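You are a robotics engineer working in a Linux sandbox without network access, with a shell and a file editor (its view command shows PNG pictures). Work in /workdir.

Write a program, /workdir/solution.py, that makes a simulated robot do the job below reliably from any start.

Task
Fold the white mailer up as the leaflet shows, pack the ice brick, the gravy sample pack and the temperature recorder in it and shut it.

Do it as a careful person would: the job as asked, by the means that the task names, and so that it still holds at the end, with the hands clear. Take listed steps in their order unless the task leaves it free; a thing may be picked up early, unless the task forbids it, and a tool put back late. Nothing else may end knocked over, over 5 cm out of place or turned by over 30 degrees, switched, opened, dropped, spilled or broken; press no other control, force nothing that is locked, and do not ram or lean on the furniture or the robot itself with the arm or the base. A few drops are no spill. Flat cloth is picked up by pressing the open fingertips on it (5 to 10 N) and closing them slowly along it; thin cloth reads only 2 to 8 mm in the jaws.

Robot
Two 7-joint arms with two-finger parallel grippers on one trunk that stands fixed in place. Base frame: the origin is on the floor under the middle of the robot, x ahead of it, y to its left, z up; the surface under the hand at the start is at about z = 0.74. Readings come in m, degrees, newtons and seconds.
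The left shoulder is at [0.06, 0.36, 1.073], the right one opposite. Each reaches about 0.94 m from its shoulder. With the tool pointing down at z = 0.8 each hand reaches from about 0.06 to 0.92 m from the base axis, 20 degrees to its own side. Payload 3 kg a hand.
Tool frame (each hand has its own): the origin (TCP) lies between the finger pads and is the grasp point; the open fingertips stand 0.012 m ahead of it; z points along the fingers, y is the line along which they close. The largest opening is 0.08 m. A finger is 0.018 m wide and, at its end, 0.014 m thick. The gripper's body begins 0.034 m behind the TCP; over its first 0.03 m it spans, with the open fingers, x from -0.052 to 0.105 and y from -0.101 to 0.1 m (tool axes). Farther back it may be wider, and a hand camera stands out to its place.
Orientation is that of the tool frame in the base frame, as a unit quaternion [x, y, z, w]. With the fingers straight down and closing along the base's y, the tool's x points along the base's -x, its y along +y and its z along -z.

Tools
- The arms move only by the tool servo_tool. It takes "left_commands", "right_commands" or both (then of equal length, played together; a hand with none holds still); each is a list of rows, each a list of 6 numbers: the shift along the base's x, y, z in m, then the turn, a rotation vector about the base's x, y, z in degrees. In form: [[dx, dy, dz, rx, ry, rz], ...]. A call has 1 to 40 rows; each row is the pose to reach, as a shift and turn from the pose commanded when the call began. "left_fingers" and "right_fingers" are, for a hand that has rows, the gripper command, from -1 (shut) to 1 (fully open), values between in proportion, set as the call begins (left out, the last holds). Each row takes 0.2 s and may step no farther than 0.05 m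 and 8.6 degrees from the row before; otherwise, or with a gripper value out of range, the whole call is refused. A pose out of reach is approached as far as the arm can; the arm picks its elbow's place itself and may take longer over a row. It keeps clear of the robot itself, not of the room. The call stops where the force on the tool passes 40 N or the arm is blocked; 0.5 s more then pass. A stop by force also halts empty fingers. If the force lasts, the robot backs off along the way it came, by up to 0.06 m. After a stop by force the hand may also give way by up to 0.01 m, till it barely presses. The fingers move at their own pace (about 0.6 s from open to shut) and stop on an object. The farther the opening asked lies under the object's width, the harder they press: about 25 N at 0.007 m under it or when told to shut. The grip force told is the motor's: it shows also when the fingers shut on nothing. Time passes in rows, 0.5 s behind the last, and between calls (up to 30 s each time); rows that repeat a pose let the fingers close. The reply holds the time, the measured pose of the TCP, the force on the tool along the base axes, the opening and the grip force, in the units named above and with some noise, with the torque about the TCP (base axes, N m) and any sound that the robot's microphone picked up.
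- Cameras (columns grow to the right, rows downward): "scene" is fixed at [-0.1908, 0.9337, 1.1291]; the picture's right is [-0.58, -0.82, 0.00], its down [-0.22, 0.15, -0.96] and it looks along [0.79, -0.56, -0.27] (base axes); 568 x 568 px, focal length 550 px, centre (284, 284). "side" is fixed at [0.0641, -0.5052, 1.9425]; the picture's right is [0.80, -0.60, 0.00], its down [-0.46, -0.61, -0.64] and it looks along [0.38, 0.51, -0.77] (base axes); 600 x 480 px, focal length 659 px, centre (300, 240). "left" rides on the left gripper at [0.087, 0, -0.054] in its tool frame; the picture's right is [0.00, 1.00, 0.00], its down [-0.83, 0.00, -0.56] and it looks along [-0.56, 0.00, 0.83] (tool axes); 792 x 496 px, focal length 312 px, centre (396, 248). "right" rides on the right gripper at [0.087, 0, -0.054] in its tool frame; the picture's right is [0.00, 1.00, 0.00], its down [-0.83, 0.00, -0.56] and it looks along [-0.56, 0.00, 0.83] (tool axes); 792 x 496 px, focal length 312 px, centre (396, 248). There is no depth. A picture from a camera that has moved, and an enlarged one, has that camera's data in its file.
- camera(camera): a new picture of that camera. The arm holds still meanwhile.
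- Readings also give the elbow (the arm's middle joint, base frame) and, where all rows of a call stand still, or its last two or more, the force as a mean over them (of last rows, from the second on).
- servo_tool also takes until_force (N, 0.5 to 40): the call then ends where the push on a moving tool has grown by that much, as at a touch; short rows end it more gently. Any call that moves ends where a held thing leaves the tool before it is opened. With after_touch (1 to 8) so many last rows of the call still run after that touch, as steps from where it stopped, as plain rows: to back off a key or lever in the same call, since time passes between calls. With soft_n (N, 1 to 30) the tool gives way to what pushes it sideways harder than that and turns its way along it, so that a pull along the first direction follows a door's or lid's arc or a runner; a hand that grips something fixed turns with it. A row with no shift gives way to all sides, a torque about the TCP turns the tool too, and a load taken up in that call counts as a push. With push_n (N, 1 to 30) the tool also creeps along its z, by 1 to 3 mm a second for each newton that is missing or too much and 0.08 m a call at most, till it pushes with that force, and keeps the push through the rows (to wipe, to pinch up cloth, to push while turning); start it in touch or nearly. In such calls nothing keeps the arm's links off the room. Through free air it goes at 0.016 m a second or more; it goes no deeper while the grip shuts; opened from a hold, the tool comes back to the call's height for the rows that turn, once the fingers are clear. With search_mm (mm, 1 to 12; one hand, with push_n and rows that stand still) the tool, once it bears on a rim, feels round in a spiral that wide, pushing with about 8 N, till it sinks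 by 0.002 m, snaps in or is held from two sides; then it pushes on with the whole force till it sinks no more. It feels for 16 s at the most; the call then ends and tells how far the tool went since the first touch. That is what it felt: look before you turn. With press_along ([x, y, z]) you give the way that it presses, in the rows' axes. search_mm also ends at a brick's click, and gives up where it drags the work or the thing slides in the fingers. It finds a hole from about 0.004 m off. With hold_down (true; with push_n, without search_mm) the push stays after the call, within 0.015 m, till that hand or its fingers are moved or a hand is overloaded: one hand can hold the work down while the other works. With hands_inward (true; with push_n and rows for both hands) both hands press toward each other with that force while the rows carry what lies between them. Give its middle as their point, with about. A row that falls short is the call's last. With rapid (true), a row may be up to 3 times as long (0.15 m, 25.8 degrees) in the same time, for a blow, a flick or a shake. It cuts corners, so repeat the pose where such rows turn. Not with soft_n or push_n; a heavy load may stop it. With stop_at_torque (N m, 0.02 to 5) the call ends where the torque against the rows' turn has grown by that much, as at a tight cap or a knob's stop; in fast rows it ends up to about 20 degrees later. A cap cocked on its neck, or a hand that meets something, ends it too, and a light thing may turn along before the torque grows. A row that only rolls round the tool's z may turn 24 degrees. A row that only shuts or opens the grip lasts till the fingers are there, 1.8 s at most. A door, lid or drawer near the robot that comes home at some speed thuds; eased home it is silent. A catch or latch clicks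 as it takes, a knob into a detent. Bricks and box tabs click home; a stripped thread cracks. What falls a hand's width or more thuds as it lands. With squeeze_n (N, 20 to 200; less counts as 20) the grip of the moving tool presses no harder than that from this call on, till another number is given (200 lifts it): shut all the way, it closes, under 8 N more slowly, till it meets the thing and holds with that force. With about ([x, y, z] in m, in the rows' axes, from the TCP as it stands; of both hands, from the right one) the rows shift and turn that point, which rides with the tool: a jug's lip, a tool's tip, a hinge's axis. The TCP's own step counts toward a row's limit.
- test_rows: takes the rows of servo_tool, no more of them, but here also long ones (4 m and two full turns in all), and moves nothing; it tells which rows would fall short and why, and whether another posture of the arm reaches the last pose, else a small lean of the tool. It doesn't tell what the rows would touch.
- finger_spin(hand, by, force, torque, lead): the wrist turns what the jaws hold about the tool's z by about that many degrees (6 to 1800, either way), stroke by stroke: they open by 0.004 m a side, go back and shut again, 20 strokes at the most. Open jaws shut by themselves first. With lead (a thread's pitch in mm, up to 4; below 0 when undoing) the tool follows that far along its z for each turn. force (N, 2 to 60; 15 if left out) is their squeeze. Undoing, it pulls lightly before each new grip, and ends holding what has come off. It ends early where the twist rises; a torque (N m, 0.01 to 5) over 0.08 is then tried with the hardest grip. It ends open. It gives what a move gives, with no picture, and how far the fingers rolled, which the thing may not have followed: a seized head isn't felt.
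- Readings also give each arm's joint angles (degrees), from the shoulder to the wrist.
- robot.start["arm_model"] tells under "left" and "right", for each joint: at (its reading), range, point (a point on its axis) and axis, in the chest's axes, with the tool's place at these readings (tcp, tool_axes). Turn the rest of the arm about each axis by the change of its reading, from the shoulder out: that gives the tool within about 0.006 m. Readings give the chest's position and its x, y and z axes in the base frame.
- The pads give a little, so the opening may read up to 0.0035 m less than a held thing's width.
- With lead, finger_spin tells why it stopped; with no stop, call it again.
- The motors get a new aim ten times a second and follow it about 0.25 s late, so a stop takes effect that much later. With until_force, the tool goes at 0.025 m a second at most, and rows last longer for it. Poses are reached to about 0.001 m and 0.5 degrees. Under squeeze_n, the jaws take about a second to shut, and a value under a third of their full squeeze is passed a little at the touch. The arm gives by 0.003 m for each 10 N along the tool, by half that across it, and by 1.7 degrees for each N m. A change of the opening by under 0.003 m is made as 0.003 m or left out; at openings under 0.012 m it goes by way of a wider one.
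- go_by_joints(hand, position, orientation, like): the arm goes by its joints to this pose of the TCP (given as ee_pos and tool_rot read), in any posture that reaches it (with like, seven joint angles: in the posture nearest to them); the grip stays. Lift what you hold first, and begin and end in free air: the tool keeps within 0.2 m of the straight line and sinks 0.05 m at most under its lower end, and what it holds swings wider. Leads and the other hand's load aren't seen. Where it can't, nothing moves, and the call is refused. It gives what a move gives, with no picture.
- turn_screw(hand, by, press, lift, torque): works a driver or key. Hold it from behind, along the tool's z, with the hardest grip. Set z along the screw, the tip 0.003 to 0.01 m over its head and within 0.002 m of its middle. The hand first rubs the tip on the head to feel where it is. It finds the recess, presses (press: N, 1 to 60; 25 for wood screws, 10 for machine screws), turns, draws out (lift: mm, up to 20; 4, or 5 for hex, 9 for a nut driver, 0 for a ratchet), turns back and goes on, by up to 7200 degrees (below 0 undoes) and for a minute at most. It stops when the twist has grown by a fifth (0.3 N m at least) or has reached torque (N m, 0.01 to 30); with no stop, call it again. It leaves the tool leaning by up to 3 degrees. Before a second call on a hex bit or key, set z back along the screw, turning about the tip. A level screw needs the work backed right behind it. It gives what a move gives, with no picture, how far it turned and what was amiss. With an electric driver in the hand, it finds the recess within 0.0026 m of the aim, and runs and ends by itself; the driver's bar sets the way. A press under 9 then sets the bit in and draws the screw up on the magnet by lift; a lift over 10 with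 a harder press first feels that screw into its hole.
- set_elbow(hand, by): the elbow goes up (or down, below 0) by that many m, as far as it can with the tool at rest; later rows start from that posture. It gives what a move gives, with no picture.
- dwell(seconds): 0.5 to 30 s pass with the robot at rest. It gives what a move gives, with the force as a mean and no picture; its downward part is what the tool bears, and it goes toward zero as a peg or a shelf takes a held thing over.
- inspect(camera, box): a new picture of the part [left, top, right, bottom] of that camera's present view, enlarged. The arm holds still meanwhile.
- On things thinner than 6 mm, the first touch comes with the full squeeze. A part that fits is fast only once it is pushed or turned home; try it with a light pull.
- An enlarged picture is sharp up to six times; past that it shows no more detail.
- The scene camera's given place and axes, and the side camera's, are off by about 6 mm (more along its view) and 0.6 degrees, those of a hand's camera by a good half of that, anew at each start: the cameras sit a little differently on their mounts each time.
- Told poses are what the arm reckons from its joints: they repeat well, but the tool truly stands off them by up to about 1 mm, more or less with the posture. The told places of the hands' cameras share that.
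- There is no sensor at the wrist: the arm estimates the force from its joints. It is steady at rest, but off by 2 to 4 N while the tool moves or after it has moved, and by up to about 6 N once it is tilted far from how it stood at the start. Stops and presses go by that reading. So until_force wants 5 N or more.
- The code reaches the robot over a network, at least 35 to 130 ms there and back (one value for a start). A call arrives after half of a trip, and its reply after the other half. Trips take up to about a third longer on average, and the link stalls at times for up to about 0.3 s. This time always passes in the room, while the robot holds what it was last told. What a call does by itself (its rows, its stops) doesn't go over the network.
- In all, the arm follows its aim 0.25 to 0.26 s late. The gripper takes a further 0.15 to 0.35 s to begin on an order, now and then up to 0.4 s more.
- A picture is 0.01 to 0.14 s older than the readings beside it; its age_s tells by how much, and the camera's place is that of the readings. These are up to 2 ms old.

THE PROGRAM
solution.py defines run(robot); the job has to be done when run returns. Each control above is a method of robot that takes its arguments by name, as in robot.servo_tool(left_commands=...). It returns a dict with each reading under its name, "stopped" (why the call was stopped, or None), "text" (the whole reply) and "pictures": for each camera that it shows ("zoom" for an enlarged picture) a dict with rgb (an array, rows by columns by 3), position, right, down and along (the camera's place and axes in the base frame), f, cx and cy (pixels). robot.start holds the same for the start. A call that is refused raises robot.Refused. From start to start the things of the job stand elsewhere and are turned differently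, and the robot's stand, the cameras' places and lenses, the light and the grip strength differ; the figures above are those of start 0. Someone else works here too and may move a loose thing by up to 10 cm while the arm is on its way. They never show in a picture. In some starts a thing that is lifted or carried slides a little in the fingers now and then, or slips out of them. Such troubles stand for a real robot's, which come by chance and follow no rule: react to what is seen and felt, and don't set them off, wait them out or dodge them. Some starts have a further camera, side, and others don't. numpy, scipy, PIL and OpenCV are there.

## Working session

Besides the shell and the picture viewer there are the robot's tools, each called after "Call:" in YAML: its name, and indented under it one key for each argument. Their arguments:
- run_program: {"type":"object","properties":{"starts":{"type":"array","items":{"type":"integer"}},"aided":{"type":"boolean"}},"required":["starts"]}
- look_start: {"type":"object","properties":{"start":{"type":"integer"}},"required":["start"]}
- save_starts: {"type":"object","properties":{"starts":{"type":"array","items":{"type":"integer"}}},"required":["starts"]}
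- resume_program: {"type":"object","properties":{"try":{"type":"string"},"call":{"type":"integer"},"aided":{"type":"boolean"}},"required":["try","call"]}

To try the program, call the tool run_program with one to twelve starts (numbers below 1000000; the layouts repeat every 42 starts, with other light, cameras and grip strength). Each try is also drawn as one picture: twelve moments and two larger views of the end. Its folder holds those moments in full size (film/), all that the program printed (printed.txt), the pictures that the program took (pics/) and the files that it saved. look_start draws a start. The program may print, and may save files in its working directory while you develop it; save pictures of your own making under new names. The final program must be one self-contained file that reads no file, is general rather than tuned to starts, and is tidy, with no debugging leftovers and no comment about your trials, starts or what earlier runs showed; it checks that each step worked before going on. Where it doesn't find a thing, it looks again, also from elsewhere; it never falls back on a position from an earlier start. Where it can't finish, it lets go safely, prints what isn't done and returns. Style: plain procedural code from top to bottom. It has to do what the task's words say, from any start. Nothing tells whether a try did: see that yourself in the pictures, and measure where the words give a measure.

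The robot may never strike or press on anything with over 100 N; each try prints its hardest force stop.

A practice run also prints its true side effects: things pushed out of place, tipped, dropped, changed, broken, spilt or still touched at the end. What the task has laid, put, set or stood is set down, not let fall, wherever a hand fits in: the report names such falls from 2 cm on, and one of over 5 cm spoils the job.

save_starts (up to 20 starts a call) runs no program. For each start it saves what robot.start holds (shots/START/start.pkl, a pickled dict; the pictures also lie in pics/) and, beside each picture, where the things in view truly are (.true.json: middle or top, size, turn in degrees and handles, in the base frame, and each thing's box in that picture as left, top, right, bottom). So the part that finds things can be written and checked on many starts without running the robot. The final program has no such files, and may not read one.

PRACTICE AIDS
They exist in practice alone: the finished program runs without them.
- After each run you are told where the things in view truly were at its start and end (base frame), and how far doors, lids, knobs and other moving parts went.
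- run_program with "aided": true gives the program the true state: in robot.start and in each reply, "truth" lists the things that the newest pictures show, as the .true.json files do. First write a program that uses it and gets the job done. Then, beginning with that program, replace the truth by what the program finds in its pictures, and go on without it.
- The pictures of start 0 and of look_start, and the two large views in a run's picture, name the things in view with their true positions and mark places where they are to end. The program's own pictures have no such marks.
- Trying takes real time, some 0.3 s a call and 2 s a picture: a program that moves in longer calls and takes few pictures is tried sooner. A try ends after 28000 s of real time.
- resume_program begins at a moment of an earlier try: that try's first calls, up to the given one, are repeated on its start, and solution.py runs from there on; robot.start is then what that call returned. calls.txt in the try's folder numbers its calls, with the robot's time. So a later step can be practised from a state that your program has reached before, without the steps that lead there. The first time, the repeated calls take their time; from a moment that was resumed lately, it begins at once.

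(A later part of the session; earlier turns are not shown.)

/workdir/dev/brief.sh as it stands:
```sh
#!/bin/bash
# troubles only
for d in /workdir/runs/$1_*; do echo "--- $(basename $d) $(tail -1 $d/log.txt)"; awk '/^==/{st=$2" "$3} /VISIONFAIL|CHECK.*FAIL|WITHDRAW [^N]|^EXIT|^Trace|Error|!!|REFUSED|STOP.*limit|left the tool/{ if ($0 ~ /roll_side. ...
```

Call:
run_program:
  starts: [0,1,4,5,7,10,12,13,17,18,19]
  aided: true

```text
start 0: the program ran to its end; ended at 1210 s after 470 calls; force stops 0; side effects: none; picture: runs/084_start0/film.png
truly, at the start (base frame, m): white mailer middle [0.456, 0.249, 0.741], turned -90.0 degrees; ice brick middle [0.724, -0.153, 0.748], turned 23.0 degrees; white mailer inside top [0.46, 0.249, 0.743], turned -90.0 degrees; gravy sample pack middle [0.674, -0.015, 0.748], turned -146.0 degrees; temperature recorder middle [0.45, -0.114, 0.748], turned -122.0 degrees; white mailer left outer wall middle [0.455, 0.382, 0.741], turned to -0.0 degrees (shut 90.0, open 0.0); white mailer left wall top middle [0.455, 0.42, 0.741], turned to 0.0 degrees (shut 90.0, open 0.0); white mailer left front ear middle [0.363, 0.37, 0.741], turned to -0.0 degrees (shut 90.0, open 0.0); white mailer left back ear middle [0.547, 0.37, 0.741], turned to 0.0 degrees (shut 90.0, open 0.0); white mailer front wall middle [0.362, 0.248, 0.741], turned to -0.0 degrees (shut 90.0, open 0.0); white mailer left inner wall middle [0.455, 0.457, 0.741], turned to 0.0 degrees (shut 90.0, open 0.0); white mailer back wall middle [0.549, 0.249, 0.741], turned to -0.0 degrees (shut 90.0, open 0.0); white mailer left lid wing middle [0.641, 0.362, 0.741], turned to 0.0 degrees (shut 90.0, open 0.0); white mailer right inner wall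 middle [0.457, 0.041, 0.741], turned to 0.0 degrees (shut 90.0, open 0.0); white mailer lid middle [0.641, 0.249, 0.741], turned to -0.0 degrees (shut 90.0, open 0.0); white mailer right outer wall middle [0.456, 0.116, 0.741], turned to -0.0 degrees (shut 90.0, open 0.0)
truly, at the end (base frame, m): white mailer middle [0.554, 0.082, 0.741], turned -92.0 degrees; ice brick middle [0.558, 0.11, 0.751], turned 0.0 degrees; white mailer inside top [0.558, 0.082, 0.743], turned -92.0 degrees; gravy sample pack middle [0.558, 0.054, 0.751], turned 179.0 degrees; temperature recorder middle [0.559, 0.082, 0.768], turned 178.0 degrees; white mailer left wall top middle [0.557, 0.178, 0.811], turned to 88.7 degrees (shut 90.0, open 0.0); white mailer left front ear middle [0.524, 0.178, 0.775], turned to 89.5 degrees (shut 90.0, open 0.0); white mailer left outer wall middle [0.557, 0.181, 0.776], turned to 89.6 degrees (shut 90.0, open 0.0); white mailer left lid wing middle [0.558, 0.168, 0.782], turned to 92.6 degrees (shut 90.0, open 0.0); white mailer left inner wall middle [0.557, 0.174, 0.777], turned to 90.7 degrees (shut 90.0, open 0.0); white mailer left back ear middle [0.589, 0.176, 0.774], turned to 89.5 degrees (shut 90.0, open 0.0); white mailer lid middle [0.555, 0.082, 0.808], turned to 91.3 degrees (shut 90.0, open 0.0); white mailer front wall middle [0.495, 0.084, 0.776], turned to 89.4 degrees (shut 90.0, open 0.0); white mailer tuck flap middle [0.498, 0.084, 0.775], turned to 88.3 degrees (shut 90.0, open 0.0)
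truly, parts that move: white mailer left outer wall turns from 90 (shut) to 0 (open) degrees: -0 at the start, -0.8 to 90.4 on the way, 89.6 at the end; white mailer left wall top turns from 90 (shut) to 0 (open) degrees: 0 at the start, -0.4 to 99.7 on the way, 88.7 at the end; white mailer left front ear turns from 90 (shut) to 0 (open) degrees: -0 at the start, -0 to 145.6 on the way, 89.5 at the end; white mailer left back ear turns from 90 (shut) to 0 (open) degrees: 0 at the start, -53.2 to 137.2 on the way, 89.5 at the end; white mailer front wall turns from 90 (shut) to 0 (open) degrees: -0 at the start, -0.1 to 107.9 on the way, 89.4 at the end; white mailer left inner wall turns from 90 (shut) to 0 (open) degrees: 0 at the start, 0 to 106.3 on the way, 90.7 at the end; white mailer back wall turns from 90 (shut) to 0 (open) degrees: -0 at the start, -0 to 154.5 on the way, 91 at the end; white mailer left lid wing turns from 90 (shut) to 0 (open) degrees: 0 at the start, 0 to 156.4 on the way, 92.6 at the end
The mailer is folded, packed and shut.

start 1: the program ran to its end; ended at 1297 s after 515 calls; force stops 0; side effects: none; picture: runs/084_start1/film.png
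truly, at the start (base frame, m): white mailer middle [0.435, 0.2, 0.741], turned -102.0 degrees; ice brick middle [0.402, -0.209, 0.748], turned -109.0 degrees; white mailer inside top [0.439, 0.199, 0.743], turned -102.0 degrees; gravy sample pack middle [0.566, -0.284, 0.748], turned 21.0 degrees; temperature recorder middle [0.577, -0.107, 0.748], turned -46.0 degrees; white mailer lid middle [0.616, 0.162, 0.741], turned to -0.0 degrees (shut 90.0, open 0.0); white mailer left lid wing middle [0.64, 0.272, 0.741], turned to 0.0 degrees (shut 90.0, open 0.0); white mailer tuck flap middle [0.703, 0.143, 0.741], turned to -0.0 degrees (shut 90.0, open 0.0); white mailer back wall middle [0.527, 0.181, 0.741], turned to -0.0 degrees (shut 90.0, open 0.0); white mailer left back ear middle [0.55, 0.3, 0.741], turned to 0.0 degrees (shut 90.0, open 0.0); white mailer right lid wing middle [0.593, 0.051, 0.741], turned to 0.0 degrees (shut 90.0, open 0.0); white mailer right back ear middle [0.5, 0.062, 0.741], turned to 0.0 degrees (shut 90.0, open 0.0); white mailer left outer wall middle [0.463, 0.33, 0.741], turned to -0.0 degrees (shut 90.0, open 0.0); white mailer left wall top middle [0.47, 0.367, 0.741], turned to 0.0 degrees (shut 90.0, open 0.0); white mailer left inner wall middle [0.478, 0.404, 0.741], turned to 0.0 degrees (shut 90.0, open 0.0); white mailer right outer wall middle [0.407, 0.07, 0.741], turned to -0.0 degrees (shut 90.0, open 0.0)
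truly, at the end (base frame, m): white mailer middle [0.522, 0.083, 0.741], turned -89.0 degrees; ice brick middle [0.524, 0.113, 0.751], turned -179.0 degrees; white mailer inside top [0.526, 0.083, 0.743], turned -89.0 degrees; gravy sample pack middle [0.525, 0.056, 0.751], turned 1.0 degrees; temperature recorder middle [0.526, 0.085, 0.768], turned 1.0 degrees; white mailer left wall top middle [0.521, 0.178, 0.811], turned to 89.0 degrees (shut 90.0, open 0.0); white mailer left outer wall middle [0.521, 0.181, 0.776], turned to 89.6 degrees (shut 90.0, open 0.0); white mailer left front ear middle [0.488, 0.177, 0.775], turned to 89.5 degrees (shut 90.0, open 0.0); white mailer left lid wing middle [0.523, 0.169, 0.782], turned to 92.4 degrees (shut 90.0, open 0.0); white mailer left inner wall middle [0.521, 0.174, 0.777], turned to 90.4 degrees (shut 90.0, open 0.0); white mailer left back ear middle [0.553, 0.178, 0.774], turned to 89.5 degrees (shut 90.0, open 0.0); white mailer lid middle [0.523, 0.083, 0.808], turned to 91.4 degrees (shut 90.0, open 0.0); white mailer front wall middle [0.463, 0.082, 0.776], turned to 89.4 degrees (shut 90.0, open 0.0); white mailer tuck flap middle [0.466, 0.082, 0.775], turned to 88.2 degrees (shut 90.0, open 0.0); leaflet middle [0.857, 0.461, 0.873], turned -93.0 degrees; white mailer back wall middle [0.581, 0.084, 0.776], turned to 90.9 degrees (shut 90.0, open 0.0)
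truly, parts that move: white mailer lid turns from 90 (shut) to 0 (open) degrees: -0 at the start, -1.1 to 91.4 on the way, 91.4 at the end; white mailer left lid wing turns from 90 (shut) to 0 (open) degrees: 0 at the start, 0 to 155.5 on the way, 92.4 at the end; white mailer tuck flap turns from 90 (shut) to 0 (open) degrees: -0 at the start, -0 to 112.1 on the way, 88.2 at the end; white mailer back wall turns from 90 (shut) to 0 (open) degrees: -0 at the start, -0 to 153.1 on the way, 90.9 at the end; white mailer left back ear turns from 90 (shut) to 0 (open) degrees: 0 at the start, -48.2 to 132.2 on the way, 89.5 at the end; white mailer right lid wing turns from 90 (shut) to 0 (open) degrees: 0 at the start, -8.3 to 159 on the way, 94.4 at the end; white mailer right back ear turns from 90 (shut) to 0 (open) degrees: 0 at the start, -48.2 to 132.6 on the way, 89.5 at the end; white mailer left outer wall turns from 90 (shut) to 0 (open) degrees: -0 at the start, -0.8 to 90.4 on the way, 89.6 at the end
The mailer is folded, packed and shut.

start 4: the program ran to its end; ended at 1303 s after 497 calls; force stops 0; side effects: ice brick was let fall 3 cm into its place; picture: runs/084_start4/film.png
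truly, at the start (base frame, m): white mailer middle [0.382, 0.284, 0.741], turned -72.0 degrees; ice brick middle [0.665, -0.132, 0.748], turned 112.0 degrees; white mailer inside top [0.386, 0.285, 0.743], turned -72.0 degrees; gravy sample pack middle [0.471, -0.058, 0.748], turned 14.0 degrees; temperature recorder middle [0.328, -0.091, 0.748], turned 66.0 degrees; white mailer back wall middle [0.471, 0.313, 0.741], turned to -0.0 degrees (shut 90.0, open 0.0); white mailer left outer wall middle [0.34, 0.41, 0.741], turned to -0.0 degrees (shut 90.0, open 0.0); white mailer left back ear middle [0.431, 0.428, 0.741], turned to 0.0 degrees (shut 90.0, open 0.0); white mailer left wall top middle [0.328, 0.446, 0.741], turned to 0.0 degrees (shut 90.0, open 0.0); white mailer front wall middle [0.293, 0.255, 0.741], turned to 0.0 degrees (shut 90.0, open 0.0); white mailer left front ear middle [0.256, 0.37, 0.741], turned to -0.0 degrees (shut 90.0, open 0.0); white mailer lid middle [0.558, 0.342, 0.741], turned to -0.0 degrees (shut 90.0, open 0.0); white mailer left lid wing middle [0.523, 0.449, 0.741], turned to 0.0 degrees (shut 90.0, open 0.0); white mailer left inner wall middle [0.317, 0.482, 0.741], turned to 0.0 degrees (shut 90.0, open 0.0); white mailer right back ear middle [0.507, 0.197, 0.741], turned to 0.0 degrees (shut 90.0, open 0.0); white mailer right outer wall middle [0.423, 0.157, 0.741], turned to -0.0 degrees (shut 90.0, open 0.0)
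truly, at the end (base frame, m): white mailer middle [0.484, 0.084, 0.741], turned -95.0 degrees; ice brick middle [0.486, 0.11, 0.751], turned -6.0 degrees; white mailer inside top [0.488, 0.084, 0.743], turned -95.0 degrees; gravy sample pack middle [0.487, 0.056, 0.751], turned -5.0 degrees; temperature recorder middle [0.489, 0.083, 0.768], turned -6.0 degrees; white mailer left wall top middle [0.493, 0.179, 0.811], turned to 88.8 degrees (shut 90.0, open 0.0); white mailer left lid wing middle [0.491, 0.171, 0.791], turned to 91.6 degrees (shut 90.0, open 0.0); white mailer left outer wall middle [0.494, 0.183, 0.776], turned to 89.6 degrees (shut 90.0, open 0.0); white mailer left front ear middle [0.461, 0.182, 0.775], turned to 89.5 degrees (shut 90.0, open 0.0); white mailer left inner wall middle [0.493, 0.175, 0.777], turned to 90.6 degrees (shut 90.0, open 0.0); white mailer left back ear middle [0.526, 0.176, 0.774], turned to 89.5 degrees (shut 90.0, open 0.0); white mailer lid middle [0.486, 0.084, 0.817], turned to 83.5 degrees (shut 90.0, open 0.0); white mailer tuck flap middle [0.429, 0.09, 0.792], turned to 95.3 degrees (shut 90.0, open 0.0); leaflet middle [0.801, 0.575, 0.873], turned -87.0 degrees; white mailer front wall middle [0.425, 0.09, 0.776], turned to 89.2 degrees (shut 90.0, open 0.0); white mailer back wall middle [0.543, 0.079, 0.776], turned to 90.3 degrees (shut 90.0, open 0.0)
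truly, parts that move: white mailer back wall turns from 90 (shut) to 0 (open) degrees: -0 at the start, -0 to 157.1 on the way, 90.3 at the end; white mailer left outer wall turns from 90 (shut) to 0 (open) degrees: -0 at the start, -0.6 to 90.8 on the way, 89.6 at the end; white mailer left back ear turns from 90 (shut) to 0 (open) degrees: 0 at the start, -61.7 to 137.8 on the way, 89.5 at the end; white mailer left wall top turns from 90 (shut) to 0 (open) degrees: 0 at the start, -0.4 to 99.5 on the way, 88.8 at the end; white mailer front wall turns from 90 (shut) to 0 (open) degrees: 0 at the start, 0 to 109.2 on the way, 89.2 at the end; white mailer left front ear turns from 90 (shut) to 0 (open) degrees: -0 at the start, -0 to 148.8 on the way, 89.5 at the end; white mailer lid turns from 90 (shut) to 0 (open) degrees: -0 at the start, -1.4 to 84.3 on the way, 83.5 at the end; white mailer left lid wing turns from 90 (shut) to 0 (open) degrees: 0 at the start, 0 to 156.9 on the way, 91.6 at the end
Setback: the gravy sample pack is not in the fingers
The mailer is folded, packed and shut.

start 5: the program ran to its end; ended at 1234 s after 475 calls; force stops 0; side effects: none; picture: runs/084_start5/film.png
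truly, at the start (base frame, m): white mailer middle [0.47, 0.168, 0.741], turned -79.0 degrees; ice brick middle [0.391, -0.245, 0.748], turned 51.0 degrees; white mailer inside top [0.474, 0.169, 0.743], turned -79.0 degrees; gravy sample pack middle [0.512, -0.143, 0.748], turned 165.0 degrees; temperature recorder middle [0.649, -0.168, 0.748], turned 138.0 degrees; white mailer back wall middle [0.562, 0.186, 0.741], turned to -0.0 degrees (shut 90.0, open 0.0); white mailer lid middle [0.652, 0.204, 0.741], turned to -0.0 degrees (shut 90.0, open 0.0); white mailer left back ear middle [0.538, 0.305, 0.741], turned to 0.0 degrees (shut 90.0, open 0.0); white mailer right back ear middle [0.584, 0.067, 0.741], turned to 0.0 degrees (shut 90.0, open 0.0); white mailer left lid wing middle [0.631, 0.314, 0.741], turned to 0.0 degrees (shut 90.0, open 0.0); white mailer right lid wing middle [0.674, 0.093, 0.741], turned to 0.0 degrees (shut 90.0, open 0.0); white mailer left outer wall middle [0.445, 0.299, 0.741], turned to -0.0 degrees (shut 90.0, open 0.0); white mailer right outer wall middle [0.496, 0.038, 0.741], turned to -0.0 degrees (shut 90.0, open 0.0); white mailer tuck flap middle [0.739, 0.221, 0.741], turned to -0.0 degrees (shut 90.0, open 0.0); white mailer front wall middle [0.379, 0.15, 0.741], turned to 0.0 degrees (shut 90.0, open 0.0); white mailer left wall top middle [0.438, 0.336, 0.741], turned to 0.0 degrees (shut 90.0, open 0.0)
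truly, at the end (base frame, m): white mailer middle [0.551, 0.084, 0.741], turned -91.0 degrees; ice brick middle [0.554, 0.112, 0.751], turned 0.0 degrees; white mailer inside top [0.555, 0.084, 0.743], turned -91.0 degrees; gravy sample pack middle [0.553, 0.057, 0.751], turned 179.0 degrees; temperature recorder middle [0.554, 0.086, 0.768], turned 179.0 degrees; white mailer left wall top middle [0.552, 0.179, 0.811], turned to 87.3 degrees (shut 90.0, open 0.0); white mailer left front ear middle [0.519, 0.179, 0.775], turned to 89.5 degrees (shut 90.0, open 0.0); white mailer left outer wall middle [0.552, 0.182, 0.776], turned to 89.6 degrees (shut 90.0, open 0.0); white mailer left inner wall middle [0.552, 0.175, 0.777], turned to 92.1 degrees (shut 90.0, open 0.0); white mailer left lid wing middle [0.553, 0.169, 0.783], turned to 93.4 degrees (shut 90.0, open 0.0); white mailer left back ear middle [0.584, 0.178, 0.774], turned to 89.5 degrees (shut 90.0, open 0.0); white mailer lid middle [0.551, 0.084, 0.808], turned to 91.5 degrees (shut 90.0, open 0.0); white mailer front wall middle [0.491, 0.085, 0.776], turned to 89.4 degrees (shut 90.0, open 0.0); white mailer tuck flap middle [0.495, 0.085, 0.775], turned to 88.1 degrees (shut 90.0, open 0.0)
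truly, parts that move: white mailer back wall turns from 90 (shut) to 0 (open) degrees: -0 at the start, -0 to 156.7 on the way, 90.8 at the end; white mailer lid turns from 90 (shut) to 0 (open) degrees: -0 at the start, -0.8 to 91.5 on the way, 91.5 at the end; white mailer left back ear turns from 90 (shut) to 0 (open) degrees: 0 at the start, -60.5 to 140.7 on the way, 89.5 at the end; white mailer right back ear turns from 90 (shut) to 0 (open) degrees: 0 at the start, -60.5 to 134.4 on the way, 89.5 at the end; white mailer left lid wing turns from 90 (shut) to 0 (open) degrees: 0 at the start, 0 to 157.5 on the way, 93.4 at the end; white mailer right lid wing turns from 90 (shut) to 0 (open) degrees: 0 at the start, -11.5 to 158.1 on the way, 93.9 at the end; white mailer left outer wall turns from 90 (shut) to 0 (open) degrees: -0 at the start, -0.8 to 90.4 on the way, 89.6 at the end; white mailer right outer wall turns from 90 (shut) to 0 (open) degrees: -0 at the start, -3.5 to 90.4 on the way, 89.6 at the end
The mailer is folded, packed and shut.

start 7: the program ran to its end; ended at 1285 s after 519 calls; force stops 1, the hardest at 40 N; side effects: none; picture: runs/084_start7/film.png
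truly, at the start (base frame, m): white mailer middle [0.543, 0.179, 0.741], turned 172.0 degrees; ice brick middle [0.464, -0.238, 0.748], turned -20.0 degrees; white mailer inside top [0.543, 0.175, 0.743], turned 172.0 degrees; gravy sample pack middle [0.641, -0.199, 0.748], turned 37.0 degrees; temperature recorder middle [0.754, -0.03, 0.748], turned -61.0 degrees; white mailer front wall middle [0.555, 0.271, 0.741], turned to 0.0 degrees (shut 90.0, open 0.0); white mailer left front ear middle [0.676, 0.254, 0.741], turned to -0.0 degrees (shut 90.0, open 0.0); white mailer left outer wall middle [0.675, 0.161, 0.741], turned to -0.0 degrees (shut 90.0, open 0.0); white mailer left wall top middle [0.712, 0.156, 0.741], turned to 0.0 degrees (shut 90.0, open 0.0); white mailer back wall middle [0.531, 0.086, 0.741], turned to -0.0 degrees (shut 90.0, open 0.0); white mailer right front ear middle [0.435, 0.286, 0.741], turned to -0.0 degrees (shut 90.0, open 0.0); white mailer left back ear middle [0.651, 0.072, 0.741], turned to 0.0 degrees (shut 90.0, open 0.0); white mailer left inner wall middle [0.749, 0.152, 0.741], turned to 0.0 degrees (shut 90.0, open 0.0); white mailer right outer wall middle [0.411, 0.197, 0.741], turned to -0.0 degrees (shut 90.0, open 0.0); white mailer right wall top middle [0.374, 0.202, 0.741], turned to -0.0 degrees (shut 90.0, open 0.0); white mailer right back ear middle [0.411, 0.104, 0.741], turned to 0.0 degrees (shut 90.0, open 0.0)
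truly, at the end (base frame, m): white mailer middle [0.529, 0.084, 0.741], turned -91.0 degrees; ice brick middle [0.532, 0.112, 0.751], turned 1.0 degrees; white mailer inside top [0.533, 0.084, 0.743], turned -91.0 degrees; gravy sample pack middle [0.532, 0.057, 0.751], turned -2.0 degrees; temperature recorder middle [0.533, 0.085, 0.768], turned 179.0 degrees; white mailer left wall top middle [0.531, 0.179, 0.811], turned to 86.2 degrees (shut 90.0, open 0.0); white mailer left front ear middle [0.498, 0.18, 0.775], turned to 89.5 degrees (shut 90.0, open 0.0); white mailer left outer wall middle [0.531, 0.183, 0.776], turned to 89.6 degrees (shut 90.0, open 0.0); white mailer left inner wall middle [0.531, 0.175, 0.777], turned to 93.1 degrees (shut 90.0, open 0.0); white mailer left lid wing middle [0.532, 0.17, 0.783], turned to 93.1 degrees (shut 90.0, open 0.0); white mailer left back ear middle [0.563, 0.178, 0.774], turned to 89.5 degrees (shut 90.0, open 0.0); white mailer lid middle [0.529, 0.084, 0.808], turned to 91.5 degrees (shut 90.0, open 0.0); white mailer front wall middle [0.47, 0.085, 0.776], turned to 89.4 degrees (shut 90.0, open 0.0); white mailer tuck flap middle [0.473, 0.085, 0.775], turned to 88.1 degrees (shut 90.0, open 0.0); white mailer back wall middle [0.587, 0.083, 0.776], turned to 90.8 degrees (shut 90.0, open 0.0); leaflet middle [0.841, 0.57, 0.873], turned -86.0 degrees
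truly, parts that move: white mailer front wall turns from 90 (shut) to 0 (open) degrees: 0 at the start, 0 to 109.3 on the way, 89.4 at the end; white mailer left front ear turns from 90 (shut) to 0 (open) degrees: -0 at the start, -0 to 144 on the way, 89.5 at the end; white mailer left outer wall turns from 90 (shut) to 0 (open) degrees: -0 at the start, -0.8 to 90.4 on the way, 89.6 at the end; white mailer left wall top turns from 90 (shut) to 0 (open) degrees: 0 at the start, -0.4 to 99.6 on the way, 86.2 at the end; white mailer back wall turns from 90 (shut) to 0 (open) degrees: -0 at the start, -0 to 154.5 on the way, 90.8 at the end; white mailer right front ear turns from 90 (shut) to 0 (open) degrees: -0 at the start, -0 to 145.1 on the way, 89.5 at the end; white mailer left back ear turns from 90 (shut) to 0 (open) degrees: 0 at the start, -53 to 129.6 on the way, 89.5 at the end; white mailer left inner wall turns from 90 (shut) to 0 (open) degrees: 0 at the start, 0 to 110.3 on the way, 93.1 at the end
Setback: stopped in row 2 (right hand): the force on the tool passed its limit at 40 N (the readings are from after the stop); the commanded pose is now the measured one
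The mailer is folded, packed and shut.

start 10: the program ran to its end; ended at 1222 s after 463 calls; force stops 0; side effects: none; picture: runs/084_start10/film.png
truly, at the start (base frame, m): white mailer middle [0.626, 0.175, 0.741], turned -52.0 degrees; ice brick middle [0.56, -0.026, 0.748], turned 167.0 degrees; white mailer inside top [0.629, 0.177, 0.743], turned -52.0 degrees; gravy sample pack middle [0.547, -0.136, 0.748], turned 18.0 degrees; temperature recorder middle [0.837, -0.057, 0.748], turned 33.0 degrees; white mailer left back ear middle [0.625, 0.327, 0.741], turned to 0.0 degrees (shut 90.0, open 0.0); white mailer left outer wall middle [0.545, 0.28, 0.741], turned to -0.0 degrees (shut 90.0, open 0.0); white mailer left wall top middle [0.522, 0.31, 0.741], turned to 0.0 degrees (shut 90.0, open 0.0); white mailer left lid wing middle [0.704, 0.378, 0.741], turned to 0.0 degrees (shut 90.0, open 0.0); white mailer back wall middle [0.7, 0.232, 0.741], turned to -0.0 degrees (shut 90.0, open 0.0); white mailer left inner wall middle [0.499, 0.339, 0.741], turned to 0.0 degrees (shut 90.0, open 0.0); white mailer lid middle [0.773, 0.288, 0.741], turned to -0.0 degrees (shut 90.0, open 0.0); white mailer left front ear middle [0.479, 0.214, 0.741], turned to -0.0 degrees (shut 90.0, open 0.0); white mailer front wall middle [0.553, 0.118, 0.741], turned to 0.0 degrees (shut 90.0, open 0.0); white mailer tuck flap middle [0.843, 0.342, 0.741], turned to -0.0 degrees (shut 90.0, open 0.0); white mailer right back ear middle [0.773, 0.135, 0.741], turned to 0.0 degrees (shut 90.0, open 0.0)
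truly, at the end (base frame, m): white mailer middle [0.55, 0.082, 0.741], turned -89.0 degrees; ice brick middle [0.551, 0.111, 0.751], turned -179.0 degrees; white mailer inside top [0.554, 0.082, 0.743], turned -89.0 degrees; gravy sample pack middle [0.553, 0.055, 0.751], turned 1.0 degrees; temperature recorder middle [0.552, 0.084, 0.768], turned 1.0 degrees; white mailer left wall top middle [0.548, 0.177, 0.811], turned to 86.0 degrees (shut 90.0, open 0.0); white mailer left front ear middle [0.515, 0.177, 0.775], turned to 89.5 degrees (shut 90.0, open 0.0); white mailer left outer wall middle [0.548, 0.181, 0.776], turned to 89.6 degrees (shut 90.0, open 0.0); white mailer left inner wall middle [0.548, 0.174, 0.777], turned to 93.4 degrees (shut 90.0, open 0.0); white mailer left lid wing middle [0.549, 0.168, 0.783], turned to 93.5 degrees (shut 90.0, open 0.0); white mailer left back ear middle [0.58, 0.178, 0.774], turned to 89.5 degrees (shut 90.0, open 0.0); white mailer lid middle [0.55, 0.082, 0.808], turned to 91.4 degrees (shut 90.0, open 0.0); white mailer front wall middle [0.49, 0.081, 0.776], turned to 89.4 degrees (shut 90.0, open 0.0); white mailer tuck flap middle [0.493, 0.081, 0.775], turned to 88.2 degrees (shut 90.0, open 0.0); white mailer back wall middle [0.608, 0.083, 0.776], turned to 90.9 degrees (shut 90.0, open 0.0)
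truly, parts that move: white mailer left back ear turns from 90 (shut) to 0 (open) degrees: 0 at the start, -57.3 to 138.3 on the way, 89.5 at the end; white mailer left outer wall turns from 90 (shut) to 0 (open) degrees: -0 at the start, -0.5 to 90.4 on the way, 89.6 at the end; white mailer left wall top turns from 90 (shut) to 0 (open) degrees: 0 at the start, -0.5 to 99.7 on the way, 86 at the end; white mailer left lid wing turns from 90 (shut) to 0 (open) degrees: 0 at the start, 0 to 156.9 on the way, 93.5 at the end; white mailer back wall turns from 90 (shut) to 0 (open) degrees: -0 at the start, -0 to 155.8 on the way, 90.9 at the end; white mailer left inner wall turns from 90 (shut) to 0 (open) degrees: 0 at the start, 0 to 110.4 on the way, 93.4 at the end; white mailer lid turns from 90 (shut) to 0 (open) degrees: -0 at the start, -0.8 to 91.4 on the way, 91.4 at the end; white mailer left front ear turns from 90 (shut) to 0 (open) degrees: -0 at the start, -0 to 146.8 on the way, 89.5 at the end
The mailer is folded, packed and shut.

start 12: the program ran to its end; ended at 1321 s after 494 calls; force stops 0; side effects: none; picture: runs/084_start12/film.png
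truly, at the start (base frame, m): white mailer middle [0.608, 0.291, 0.741], turned -19.0 degrees; ice brick middle [0.527, -0.123, 0.748], turned 42.0 degrees; white mailer inside top [0.609, 0.295, 0.743], turned -19.0 degrees; gravy sample pack middle [0.632, 0.064, 0.748], turned 117.0 degrees; temperature recorder middle [0.743, 0.052, 0.748], turned 27.0 degrees; white mailer left wall top middle [0.446, 0.345, 0.741], turned to -0.0 degrees (shut 90.0, open 0.0); white mailer left outer wall middle [0.481, 0.333, 0.741], turned to -0.0 degrees (shut 90.0, open 0.0); white mailer left inner wall middle [0.41, 0.357, 0.741], turned to -0.0 degrees (shut 90.0, open 0.0); white mailer left back ear middle [0.522, 0.417, 0.741], turned to 0.0 degrees (shut 90.0, open 0.0); white mailer left front ear middle [0.463, 0.242, 0.741], turned to -0.0 degrees (shut 90.0, open 0.0); white mailer left lid wing middle [0.56, 0.503, 0.741], turned to 0.0 degrees (shut 90.0, open 0.0); white mailer back wall middle [0.637, 0.38, 0.741], turned to -0.0 degrees (shut 90.0, open 0.0); white mailer front wall middle [0.578, 0.202, 0.741], turned to 0.0 degrees (shut 90.0, open 0.0); white mailer lid middle [0.667, 0.467, 0.741], turned to -0.0 degrees (shut 90.0, open 0.0); white mailer right back ear middle [0.752, 0.34, 0.741], turned to 0.0 degrees (shut 90.0, open 0.0); white mailer right outer wall middle [0.734, 0.248, 0.741], turned to -0.0 degrees (shut 90.0, open 0.0)
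truly, at the end (base frame, m): white mailer middle [0.549, 0.083, 0.741], turned -91.0 degrees; ice brick middle [0.552, 0.112, 0.751], turned 0.0 degrees; white mailer inside top [0.553, 0.083, 0.743], turned -91.0 degrees; gravy sample pack middle [0.55, 0.057, 0.751], turned -1.0 degrees; temperature recorder middle [0.551, 0.085, 0.768], turned -1.0 degrees; white mailer left wall top middle [0.55, 0.178, 0.811], turned to 86.4 degrees (shut 90.0, open 0.0); white mailer left front ear middle [0.517, 0.178, 0.775], turned to 89.5 degrees (shut 90.0, open 0.0); white mailer left outer wall middle [0.55, 0.181, 0.776], turned to 89.6 degrees (shut 90.0, open 0.0); white mailer left inner wall middle [0.55, 0.174, 0.777], turned to 93.0 degrees (shut 90.0, open 0.0); white mailer left lid wing middle [0.551, 0.169, 0.782], turned to 92.3 degrees (shut 90.0, open 0.0); white mailer left back ear middle [0.582, 0.178, 0.774], turned to 89.5 degrees (shut 90.0, open 0.0); white mailer lid middle [0.549, 0.083, 0.808], turned to 91.4 degrees (shut 90.0, open 0.0); white mailer front wall middle [0.489, 0.084, 0.776], turned to 89.4 degrees (shut 90.0, open 0.0); white mailer tuck flap middle [0.493, 0.084, 0.775], turned to 88.2 degrees (shut 90.0, open 0.0); white mailer back wall middle [0.607, 0.082, 0.776], turned to 90.9 degrees (shut 90.0, open 0.0)
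truly, parts that move: white mailer left wall top turns from 90 (shut) to 0 (open) degrees: -0 at the start, -0.4 to 99.7 on the way, 86.4 at the end; white mailer left outer wall turns from 90 (shut) to 0 (open) degrees: -0 at the start, -0.4 to 90.4 on the way, 89.6 at the end; white mailer left inner wall turns from 90 (shut) to 0 (open) degrees: -0 at the start, -0 to 109.9 on the way, 93 at the end; white mailer left back ear turns from 90 (shut) to 0 (open) degrees: 0 at the start, -52.2 to 139.8 on the way, 89.5 at the end; white mailer left front ear turns from 90 (shut) to 0 (open) degrees: -0 at the start, -0 to 144.3 on the way, 89.5 at the end; white mailer left lid wing turns from 90 (shut) to 0 (open) degrees: 0 at the start, 0 to 155.1 on the way, 92.3 at the end; white mailer back wall turns from 90 (shut) to 0 (open) degrees: -0 at the start, -0 to 154.2 on the way, 90.9 at the end; white mailer front wall turns from 90 (shut) to 0 (open) degrees: 0 at the start, 0 to 107.6 on the way, 89.4 at the end
The mailer is folded, packed and shut.

start 13: the program ran to its end; ended at 1188 s after 458 calls; force stops 0; side effects: none; picture: runs/084_start13/film.png
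truly, at the start (base frame, m): white mailer middle [0.509, 0.205, 0.741], turned -91.0 degrees; ice brick middle [0.441, -0.219, 0.748], turned 154.0 degrees; white mailer inside top [0.513, 0.205, 0.743], turned -91.0 degrees; gravy sample pack middle [0.604, -0.243, 0.748], turned 106.0 degrees; temperature recorder middle [0.697, -0.028, 0.748], turned -155.0 degrees; white mailer left back ear middle [0.604, 0.324, 0.741], turned to 0.0 degrees (shut 90.0, open 0.0); white mailer left outer wall middle [0.512, 0.338, 0.741], turned to -0.0 degrees (shut 90.0, open 0.0); white mailer left wall top middle [0.512, 0.376, 0.741], turned to 0.0 degrees (shut 90.0, open 0.0); white mailer left lid wing middle [0.697, 0.314, 0.741], turned to 0.0 degrees (shut 90.0, open 0.0); white mailer left inner wall middle [0.513, 0.413, 0.741], turned to 0.0 degrees (shut 90.0, open 0.0); white mailer back wall middle [0.603, 0.203, 0.741], turned to -0.0 degrees (shut 90.0, open 0.0); white mailer lid middle [0.695, 0.201, 0.741], turned to -0.0 degrees (shut 90.0, open 0.0); white mailer right inner wall middle [0.505, -0.003, 0.741], turned to 0.0 degrees (shut 90.0, open 0.0); white mailer left front ear middle [0.419, 0.328, 0.741], turned to -0.0 degrees (shut 90.0, open 0.0); white mailer right wall top middle [0.506, 0.034, 0.741], turned to 0.0 degrees (shut 90.0, open 0.0); white mailer front wall middle [0.416, 0.207, 0.741], turned to 0.0 degrees (shut 90.0, open 0.0)
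truly, at the end (base frame, m): white mailer middle [0.551, 0.082, 0.741], turned -89.0 degrees; ice brick middle [0.553, 0.112, 0.751], turned -179.0 degrees; white mailer inside top [0.555, 0.082, 0.743], turned -89.0 degrees; gravy sample pack middle [0.555, 0.054, 0.751], turned 1.0 degrees; temperature recorder middle [0.555, 0.082, 0.768], turned -179.0 degrees; white mailer left wall top middle [0.55, 0.177, 0.811], turned to 88.4 degrees (shut 90.0, open 0.0); white mailer left front ear middle [0.518, 0.176, 0.775], turned to 89.5 degrees (shut 90.0, open 0.0); white mailer left outer wall middle [0.55, 0.18, 0.776], turned to 89.6 degrees (shut 90.0, open 0.0); white mailer left lid wing middle [0.552, 0.167, 0.782], turned to 92.6 degrees (shut 90.0, open 0.0); white mailer left inner wall middle [0.551, 0.173, 0.777], turned to 91.0 degrees (shut 90.0, open 0.0); white mailer left back ear middle [0.582, 0.177, 0.774], turned to 89.5 degrees (shut 90.0, open 0.0); white mailer lid middle [0.552, 0.082, 0.808], turned to 91.3 degrees (shut 90.0, open 0.0); white mailer front wall middle [0.492, 0.081, 0.776], turned to 89.3 degrees (shut 90.0, open 0.0); white mailer tuck flap middle [0.495, 0.081, 0.775], turned to 88.4 degrees (shut 90.0, open 0.0)
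truly, parts that move: white mailer left back ear turns from 90 (shut) to 0 (open) degrees: 0 at the start, -52.4 to 136.9 on the way, 89.5 at the end; white mailer left outer wall turns from 90 (shut) to 0 (open) degrees: -0 at the start, -0.8 to 90.4 on the way, 89.6 at the end; white mailer left wall top turns from 90 (shut) to 0 (open) degrees: 0 at the start, -0.5 to 99.7 on the way, 88.4 at the end; white mailer left lid wing turns from 90 (shut) to 0 (open) degrees: 0 at the start, 0 to 155.9 on the way, 92.6 at the end; white mailer left inner wall turns from 90 (shut) to 0 (open) degrees: 0 at the start, 0 to 109.3 on the way, 91 at the end; white mailer back wall turns from 90 (shut) to 0 (open) degrees: -0 at the start, -0 to 154.3 on the way, 91 at the end; white mailer lid turns from 90 (shut) to 0 (open) degrees: -0 at the start, -1.3 to 91.3 on the way, 91.3 at the end; white mailer right inner wall turns from 90 (shut) to 0 (open) degrees: 0 at the start, 0 to 110.6 on the way, 92.7 at the end
The mailer is folded, packed and shut.

start 17: the program ran to its end; ended at 1234 s after 466 calls; force stops 0; side effects: none; picture: runs/084_start17/film.png
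truly, at the start (base frame, m): white mailer middle [0.561, 0.145, 0.741], turned -100.0 degrees; ice brick middle [0.391, -0.159, 0.748], turned 107.0 degrees; white mailer inside top [0.565, 0.144, 0.743], turned -100.0 degrees; gravy sample pack middle [0.539, -0.188, 0.748], turned 69.0 degrees; temperature recorder middle [0.7, -0.154, 0.748], turned -15.0 degrees; white mailer left outer wall middle [0.583, 0.276, 0.741], turned to -0.0 degrees (shut 90.0, open 0.0); white mailer left front ear middle [0.491, 0.28, 0.741], turned to -0.0 degrees (shut 90.0, open 0.0); white mailer left wall top middle [0.59, 0.313, 0.741], turned to 0.0 degrees (shut 90.0, open 0.0); white mailer front wall middle [0.469, 0.161, 0.741], turned to 0.0 degrees (shut 90.0, open 0.0); white mailer left inner wall middle [0.596, 0.35, 0.741], turned to 0.0 degrees (shut 90.0, open 0.0); white mailer left back ear middle [0.672, 0.248, 0.741], turned to 0.0 degrees (shut 90.0, open 0.0); white mailer back wall middle [0.653, 0.129, 0.741], turned to -0.0 degrees (shut 90.0, open 0.0); white mailer right front ear middle [0.449, 0.041, 0.741], turned to -0.0 degrees (shut 90.0, open 0.0); white mailer right outer wall middle [0.538, 0.014, 0.741], turned to -0.0 degrees (shut 90.0, open 0.0); white mailer left lid wing middle [0.763, 0.224, 0.741], turned to 0.0 degrees (shut 90.0, open 0.0); white mailer lid middle [0.743, 0.113, 0.741], turned to -0.0 degrees (shut 90.0, open 0.0)
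truly, at the end (base frame, m): white mailer middle [0.533, 0.084, 0.741], turned -90.0 degrees; ice brick middle [0.536, 0.113, 0.751], turned 1.0 degrees; white mailer inside top [0.537, 0.084, 0.743], turned -90.0 degrees; gravy sample pack middle [0.535, 0.057, 0.751], turned -1.0 degrees; temperature recorder middle [0.536, 0.086, 0.768], turned 0.0 degrees; white mailer left wall top middle [0.533, 0.179, 0.811], turned to 88.4 degrees (shut 90.0, open 0.0); white mailer left front ear middle [0.5, 0.179, 0.775], turned to 89.5 degrees (shut 90.0, open 0.0); white mailer left outer wall middle [0.533, 0.182, 0.776], turned to 89.6 degrees (shut 90.0, open 0.0); white mailer left lid wing middle [0.535, 0.169, 0.782], turned to 92.4 degrees (shut 90.0, open 0.0); white mailer left inner wall middle [0.533, 0.175, 0.777], turned to 91.0 degrees (shut 90.0, open 0.0); white mailer left back ear middle [0.565, 0.179, 0.774], turned to 89.5 degrees (shut 90.0, open 0.0); white mailer lid middle [0.534, 0.084, 0.808], turned to 91.3 degrees (shut 90.0, open 0.0); white mailer front wall middle [0.474, 0.084, 0.776], turned to 89.4 degrees (shut 90.0, open 0.0); white mailer tuck flap middle [0.477, 0.084, 0.775], turned to 88.3 degrees (shut 90.0, open 0.0); white mailer back wall middle [0.592, 0.083, 0.776], turned to 91.0 degrees (shut 90.0, open 0.0)
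truly, parts that move: white mailer left outer wall turns from 90 (shut) to 0 (open) degrees: -0 at the start, -0.5 to 90.4 on the way, 89.6 at the end; white mailer left front ear turns from 90 (shut) to 0 (open) degrees: -0 at the start, -0 to 146.3 on the way, 89.5 at the end; white mailer left wall top turns from 90 (shut) to 0 (open) degrees: 0 at the start, -0.5 to 99.7 on the way, 88.4 at the end; white mailer front wall turns from 90 (shut) to 0 (open) degrees: 0 at the start, 0 to 108.8 on the way, 89.4 at the end; white mailer left inner wall turns from 90 (shut) to 0 (open) degrees: 0 at the start, 0 to 106.6 on the way, 91 at the end; white mailer left back ear turns from 90 (shut) to 0 (open) degrees: 0 at the start, -58.8 to 137.3 on the way, 89.5 at the end; white mailer back wall turns from 90 (shut) to 0 (open) degrees: -0 at the start, -0 to 156.2 on the way, 91 at the end; white mailer right front ear turns from 90 (shut) to 0 (open) degrees: -0 at the start, -0 to 146.2 on the way, 89.5 at the end
The mailer is folded, packed and shut.

start 18: the program ran to its end; ended at 1205 s after 454 calls; force stops 0; side effects: none; picture: runs/084_start18/film.png
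truly, at the start (base frame, m): white mailer middle [0.48, 0.222, 0.741], turned -74.0 degrees; ice brick middle [0.464, -0.1, 0.748], turned -51.0 degrees; white mailer inside top [0.483, 0.223, 0.743], turned -74.0 degrees; gravy sample pack middle [0.716, -0.084, 0.748], turned 43.0 degrees; temperature recorder middle [0.583, -0.294, 0.748], turned 127.0 degrees; white mailer back wall middle [0.57, 0.248, 0.741], turned to -0.0 degrees (shut 90.0, open 0.0); white mailer front wall middle [0.39, 0.196, 0.741], turned to 0.0 degrees (shut 90.0, open 0.0); white mailer left outer wall middle [0.442, 0.35, 0.741], turned to -0.0 degrees (shut 90.0, open 0.0); white mailer right outer wall middle [0.517, 0.094, 0.741], turned to -0.0 degrees (shut 90.0, open 0.0); white mailer left back ear middle [0.534, 0.364, 0.741], turned to 0.0 degrees (shut 90.0, open 0.0); white mailer right back ear middle [0.602, 0.131, 0.741], turned to 0.0 degrees (shut 90.0, open 0.0); white mailer left front ear middle [0.357, 0.313, 0.741], turned to -0.0 degrees (shut 90.0, open 0.0); white mailer right front ear middle [0.425, 0.08, 0.741], turned to -0.0 degrees (shut 90.0, open 0.0); white mailer left wall top middle [0.432, 0.386, 0.741], turned to 0.0 degrees (shut 90.0, open 0.0); white mailer lid middle [0.658, 0.274, 0.741], turned to -0.0 degrees (shut 90.0, open 0.0); white mailer right wall top middle [0.527, 0.058, 0.741], turned to 0.0 degrees (shut 90.0, open 0.0)
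truly, at the end (base frame, m): white mailer middle [0.554, 0.084, 0.741], turned -91.0 degrees; ice brick middle [0.557, 0.114, 0.751], turned 2.0 degrees; white mailer inside top [0.558, 0.084, 0.743], turned -91.0 degrees; gravy sample pack middle [0.557, 0.057, 0.751], turned -1.0 degrees; temperature recorder middle [0.557, 0.086, 0.768], turned 180.0 degrees; white mailer left wall top middle [0.556, 0.179, 0.811], turned to 88.8 degrees (shut 90.0, open 0.0); white mailer left front ear middle [0.523, 0.179, 0.775], turned to 89.5 degrees (shut 90.0, open 0.0); white mailer left outer wall middle [0.556, 0.182, 0.776], turned to 89.6 degrees (shut 90.0, open 0.0); white mailer left inner wall middle [0.556, 0.175, 0.777], turned to 90.6 degrees (shut 90.0, open 0.0); white mailer left lid wing middle [0.557, 0.169, 0.783], turned to 94.5 degrees (shut 90.0, open 0.0); white mailer left back ear middle [0.588, 0.178, 0.774], turned to 89.5 degrees (shut 90.0, open 0.0); white mailer lid middle [0.554, 0.084, 0.808], turned to 91.3 degrees (shut 90.0, open 0.0); white mailer front wall middle [0.494, 0.085, 0.776], turned to 89.3 degrees (shut 90.0, open 0.0); white mailer tuck flap middle [0.497, 0.085, 0.775], turned to 88.3 degrees (shut 90.0, open 0.0)
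truly, parts that move: white mailer back wall turns from 90 (shut) to 0 (open) degrees: -0 at the start, -0 to 155 on the way, 91 at the end; white mailer front wall turns from 90 (shut) to 0 (open) degrees: 0 at the start, 0 to 107.8 on the way, 89.3 at the end; white mailer left outer wall turns from 90 (shut) to 0 (open) degrees: -0 at the start, -0.7 to 90.4 on the way, 89.6 at the end; white mailer right outer wall turns from 90 (shut) to 0 (open) degrees: -0 at the start, -4 to 90.4 on the way, 89.6 at the end; white mailer left back ear turns from 90 (shut) to 0 (open) degrees: 0 at the start, -54.8 to 137.2 on the way, 89.5 at the end; white mailer right back ear turns from 90 (shut) to 0 (open) degrees: 0 at the start, -54.8 to 134.3 on the way, 89.5 at the end; white mailer left front ear turns from 90 (shut) to 0 (open) degrees: -0 at the start, -0 to 146.1 on the way, 89.5 at the end; white mailer right front ear turns from 90 (shut) to 0 (open) degrees: -0 at the start, -0 to 147.8 on the way, 89.5 at the end
The mailer is folded, packed and shut.

start 19: the program ran to its end; ended at 1220 s after 481 calls; force stops 0; side effects: none; picture: runs/084_start19/film.png
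truly, at the start (base frame, m): white mailer middle [0.529, 0.244, 0.741], turned -113.0 degrees; ice brick middle [0.462, -0.179, 0.748], turned -150.0 degrees; white mailer inside top [0.533, 0.243, 0.743], turned -113.0 degrees; gravy sample pack middle [0.595, -0.152, 0.748], turned -38.0 degrees; temperature recorder middle [0.778, -0.071, 0.748], turned -161.0 degrees; white mailer right lid wing middle [0.656, 0.068, 0.741], turned to 0.0 degrees (shut 90.0, open 0.0); white mailer back wall middle [0.615, 0.208, 0.741], turned to -0.0 degrees (shut 90.0, open 0.0); white mailer left back ear middle [0.661, 0.32, 0.741], turned to 0.0 degrees (shut 90.0, open 0.0); white mailer right back ear middle [0.566, 0.097, 0.741], turned to 0.0 degrees (shut 90.0, open 0.0); white mailer left outer wall middle [0.581, 0.367, 0.741], turned to -0.0 degrees (shut 90.0, open 0.0); white mailer lid middle [0.7, 0.172, 0.741], turned to -0.0 degrees (shut 90.0, open 0.0); white mailer right inner wall middle [0.448, 0.053, 0.741], turned to 0.0 degrees (shut 90.0, open 0.0); white mailer left wall top middle [0.596, 0.402, 0.741], turned to 0.0 degrees (shut 90.0, open 0.0); white mailer left lid wing middle [0.744, 0.275, 0.741], turned to 0.0 degrees (shut 90.0, open 0.0); white mailer front wall middle [0.443, 0.281, 0.741], turned to 0.0 degrees (shut 90.0, open 0.0); white mailer left front ear middle [0.492, 0.392, 0.741], turned to -0.0 degrees (shut 90.0, open 0.0)
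truly, at the end (base frame, m): white mailer middle [0.538, 0.083, 0.741], turned -90.0 degrees; ice brick middle [0.54, 0.11, 0.751], turned -180.0 degrees; white mailer inside top [0.542, 0.083, 0.743], turned -90.0 degrees; gravy sample pack middle [0.542, 0.056, 0.751], turned -1.0 degrees; temperature recorder middle [0.543, 0.084, 0.768], turned 179.0 degrees; white mailer left wall top middle [0.539, 0.178, 0.811], turned to 88.2 degrees (shut 90.0, open 0.0); white mailer left front ear middle [0.506, 0.178, 0.775], turned to 89.5 degrees (shut 90.0, open 0.0); white mailer left outer wall middle [0.539, 0.181, 0.776], turned to 89.6 degrees (shut 90.0, open 0.0); white mailer left inner wall middle [0.539, 0.174, 0.777], turned to 91.2 degrees (shut 90.0, open 0.0); white mailer left lid wing middle [0.54, 0.168, 0.783], turned to 94.9 degrees (shut 90.0, open 0.0); white mailer left back ear middle [0.571, 0.178, 0.774], turned to 89.5 degrees (shut 90.0, open 0.0); white mailer lid middle [0.539, 0.083, 0.808], turned to 91.4 degrees (shut 90.0, open 0.0); white mailer front wall middle [0.479, 0.083, 0.776], turned to 89.4 degrees (shut 90.0, open 0.0); white mailer tuck flap middle [0.482, 0.083, 0.775], turned to 88.3 degrees (shut 90.0, open 0.0); white mailer back wall middle [0.597, 0.083, 0.776], turned to 90.9 degrees (shut 90.0, open 0.0); leaflet middle [0.853, 0.534, 0.873], turned -89.0 degrees
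truly, parts that move: white mailer right lid wing turns from 90 (shut) to 0 (open) degrees: 0 at the start, -4.1 to 157.9 on the way, 94.1 at the end; white mailer back wall turns from 90 (shut) to 0 (open) degrees: -0 at the start, -0 to 155.3 on the way, 90.9 at the end; white mailer left back ear turns from 90 (shut) to 0 (open) degrees: 0 at the start, -55.9 to 139.1 on the way, 89.5 at the end; white mailer right back ear turns from 90 (shut) to 0 (open) degrees: 0 at the start, -55.9 to 134.1 on the way, 89.5 at the end; white mailer left outer wall turns from 90 (shut) to 0 (open) degrees: -0 at the start, -0.7 to 90.4 on the way, 89.6 at the end; white mailer lid turns from 90 (shut) to 0 (open) degrees: -0 at the start, -0.8 to 91.4 on the way, 91.4 at the end; white mailer right inner wall turns from 90 (shut) to 0 (open) degrees: 0 at the start, 0 to 110 on the way, 92.6 at the end; white mailer left wall top turns from 90 (shut) to 0 (open) degrees: 0 at the start, -0.6 to 99.6 on the way, 88.2 at the end
Setback: the gravy sample pack is not in the fingers
The mailer is folded, packed and shut.
```

```bash
cd /workdir; N=7 dev/brief.sh 084
```

```text
--- 084_start0 END 1209.9 470
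[18 shut_lid]  #455 1164s servo shut_lid:1480 r7 m[-36.8 -0.7 114.3] F[-1.1 -1.5 3.6] g42.1/1 STOP row 5 (right hand): the held thing left the tool; the commanded pose is
--- 084_start1 END 1296.9 515
[4 fold_back]  #146 321s servo look:671<fold_back:1222 r14 m[51.6 -179.9 300.3] F[-0.2 -0.5 0.2] g79.9/0 !! right hand out of reach, row 12 (row 12: the arm would meet th
[4 fold_back]  #147 322s servo look:671<fold_back:1222 r3 m[50.2 -179.2 300.5] F[-0.6 -1.1 0.3] g79.9/0 !! right hand out of reach, row 1 (row 1: the arm would meet the o
[9 roll_side] CHECK side_is_locked FAILED
[18 shut_lid]  #496 1246s servo shut_lid:1480 r7 m[-37.8 0.5 112.8] F[-1. -0.5 2.2] g42.1/0 STOP row 4 (right hand): the held thing left the tool; the commanded pose is n
--- 084_start10 END 1221.8 463
--- 084_start12 END 1320.9 494
[9 roll_side] CHECK side_is_locked FAILED
--- 084_start13 END 1187.6 458
--- 084_start17 END 1234.2 466
--- 084_start18 END 1204.6 454
--- 084_start19 END 1219.7 481
[1 clear_table] WITHDRAW Setback('the gravy sample pack is not in the fingers')
[2 raise_front]  #75 126s servo lift_front:1148<raise_front:1105 r12 m[82.4 -12.9 169.4] F[-0.6 -0.4 0.9] g80.0/0 !! right hand out of reach, row 12 (row 12: the arm is s
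[2 raise_front]  #95 181s servo lift_front:1167<raise_front:1105 r4 m[56. -2.2 97.5] F[-1.2 0.7 1.1] g80.0/0 !! right hand out of reach, row 3 (row 3: the arm is stretche
--- 084_start4 END 1303.1 497
[1 clear_table] WITHDRAW Setback('the gravy sample pack is not in the fingers')
[18 shut_lid] CHECK lid_is_shut FAILED
--- 084_start5 END 1233.9 475
--- 084_start7 END 1285.0 519
[10 roll_side]  #316 772s servo roll_side:1357 l5 m[-4.6 94.9 40.3] F[0.2 -1. 2.6] g9.0/24 STOP row 2 (right hand): the force on the tool passed its limit at 40 N (the re
[10 roll_side] WITHDRAW Setback('row 2 (right hand): the force on the tool passed its limit at 40 N (the readings are from after the stop); the commanded pose is now the 
[10 roll_side] CHECK side_is_locked FAILED
```

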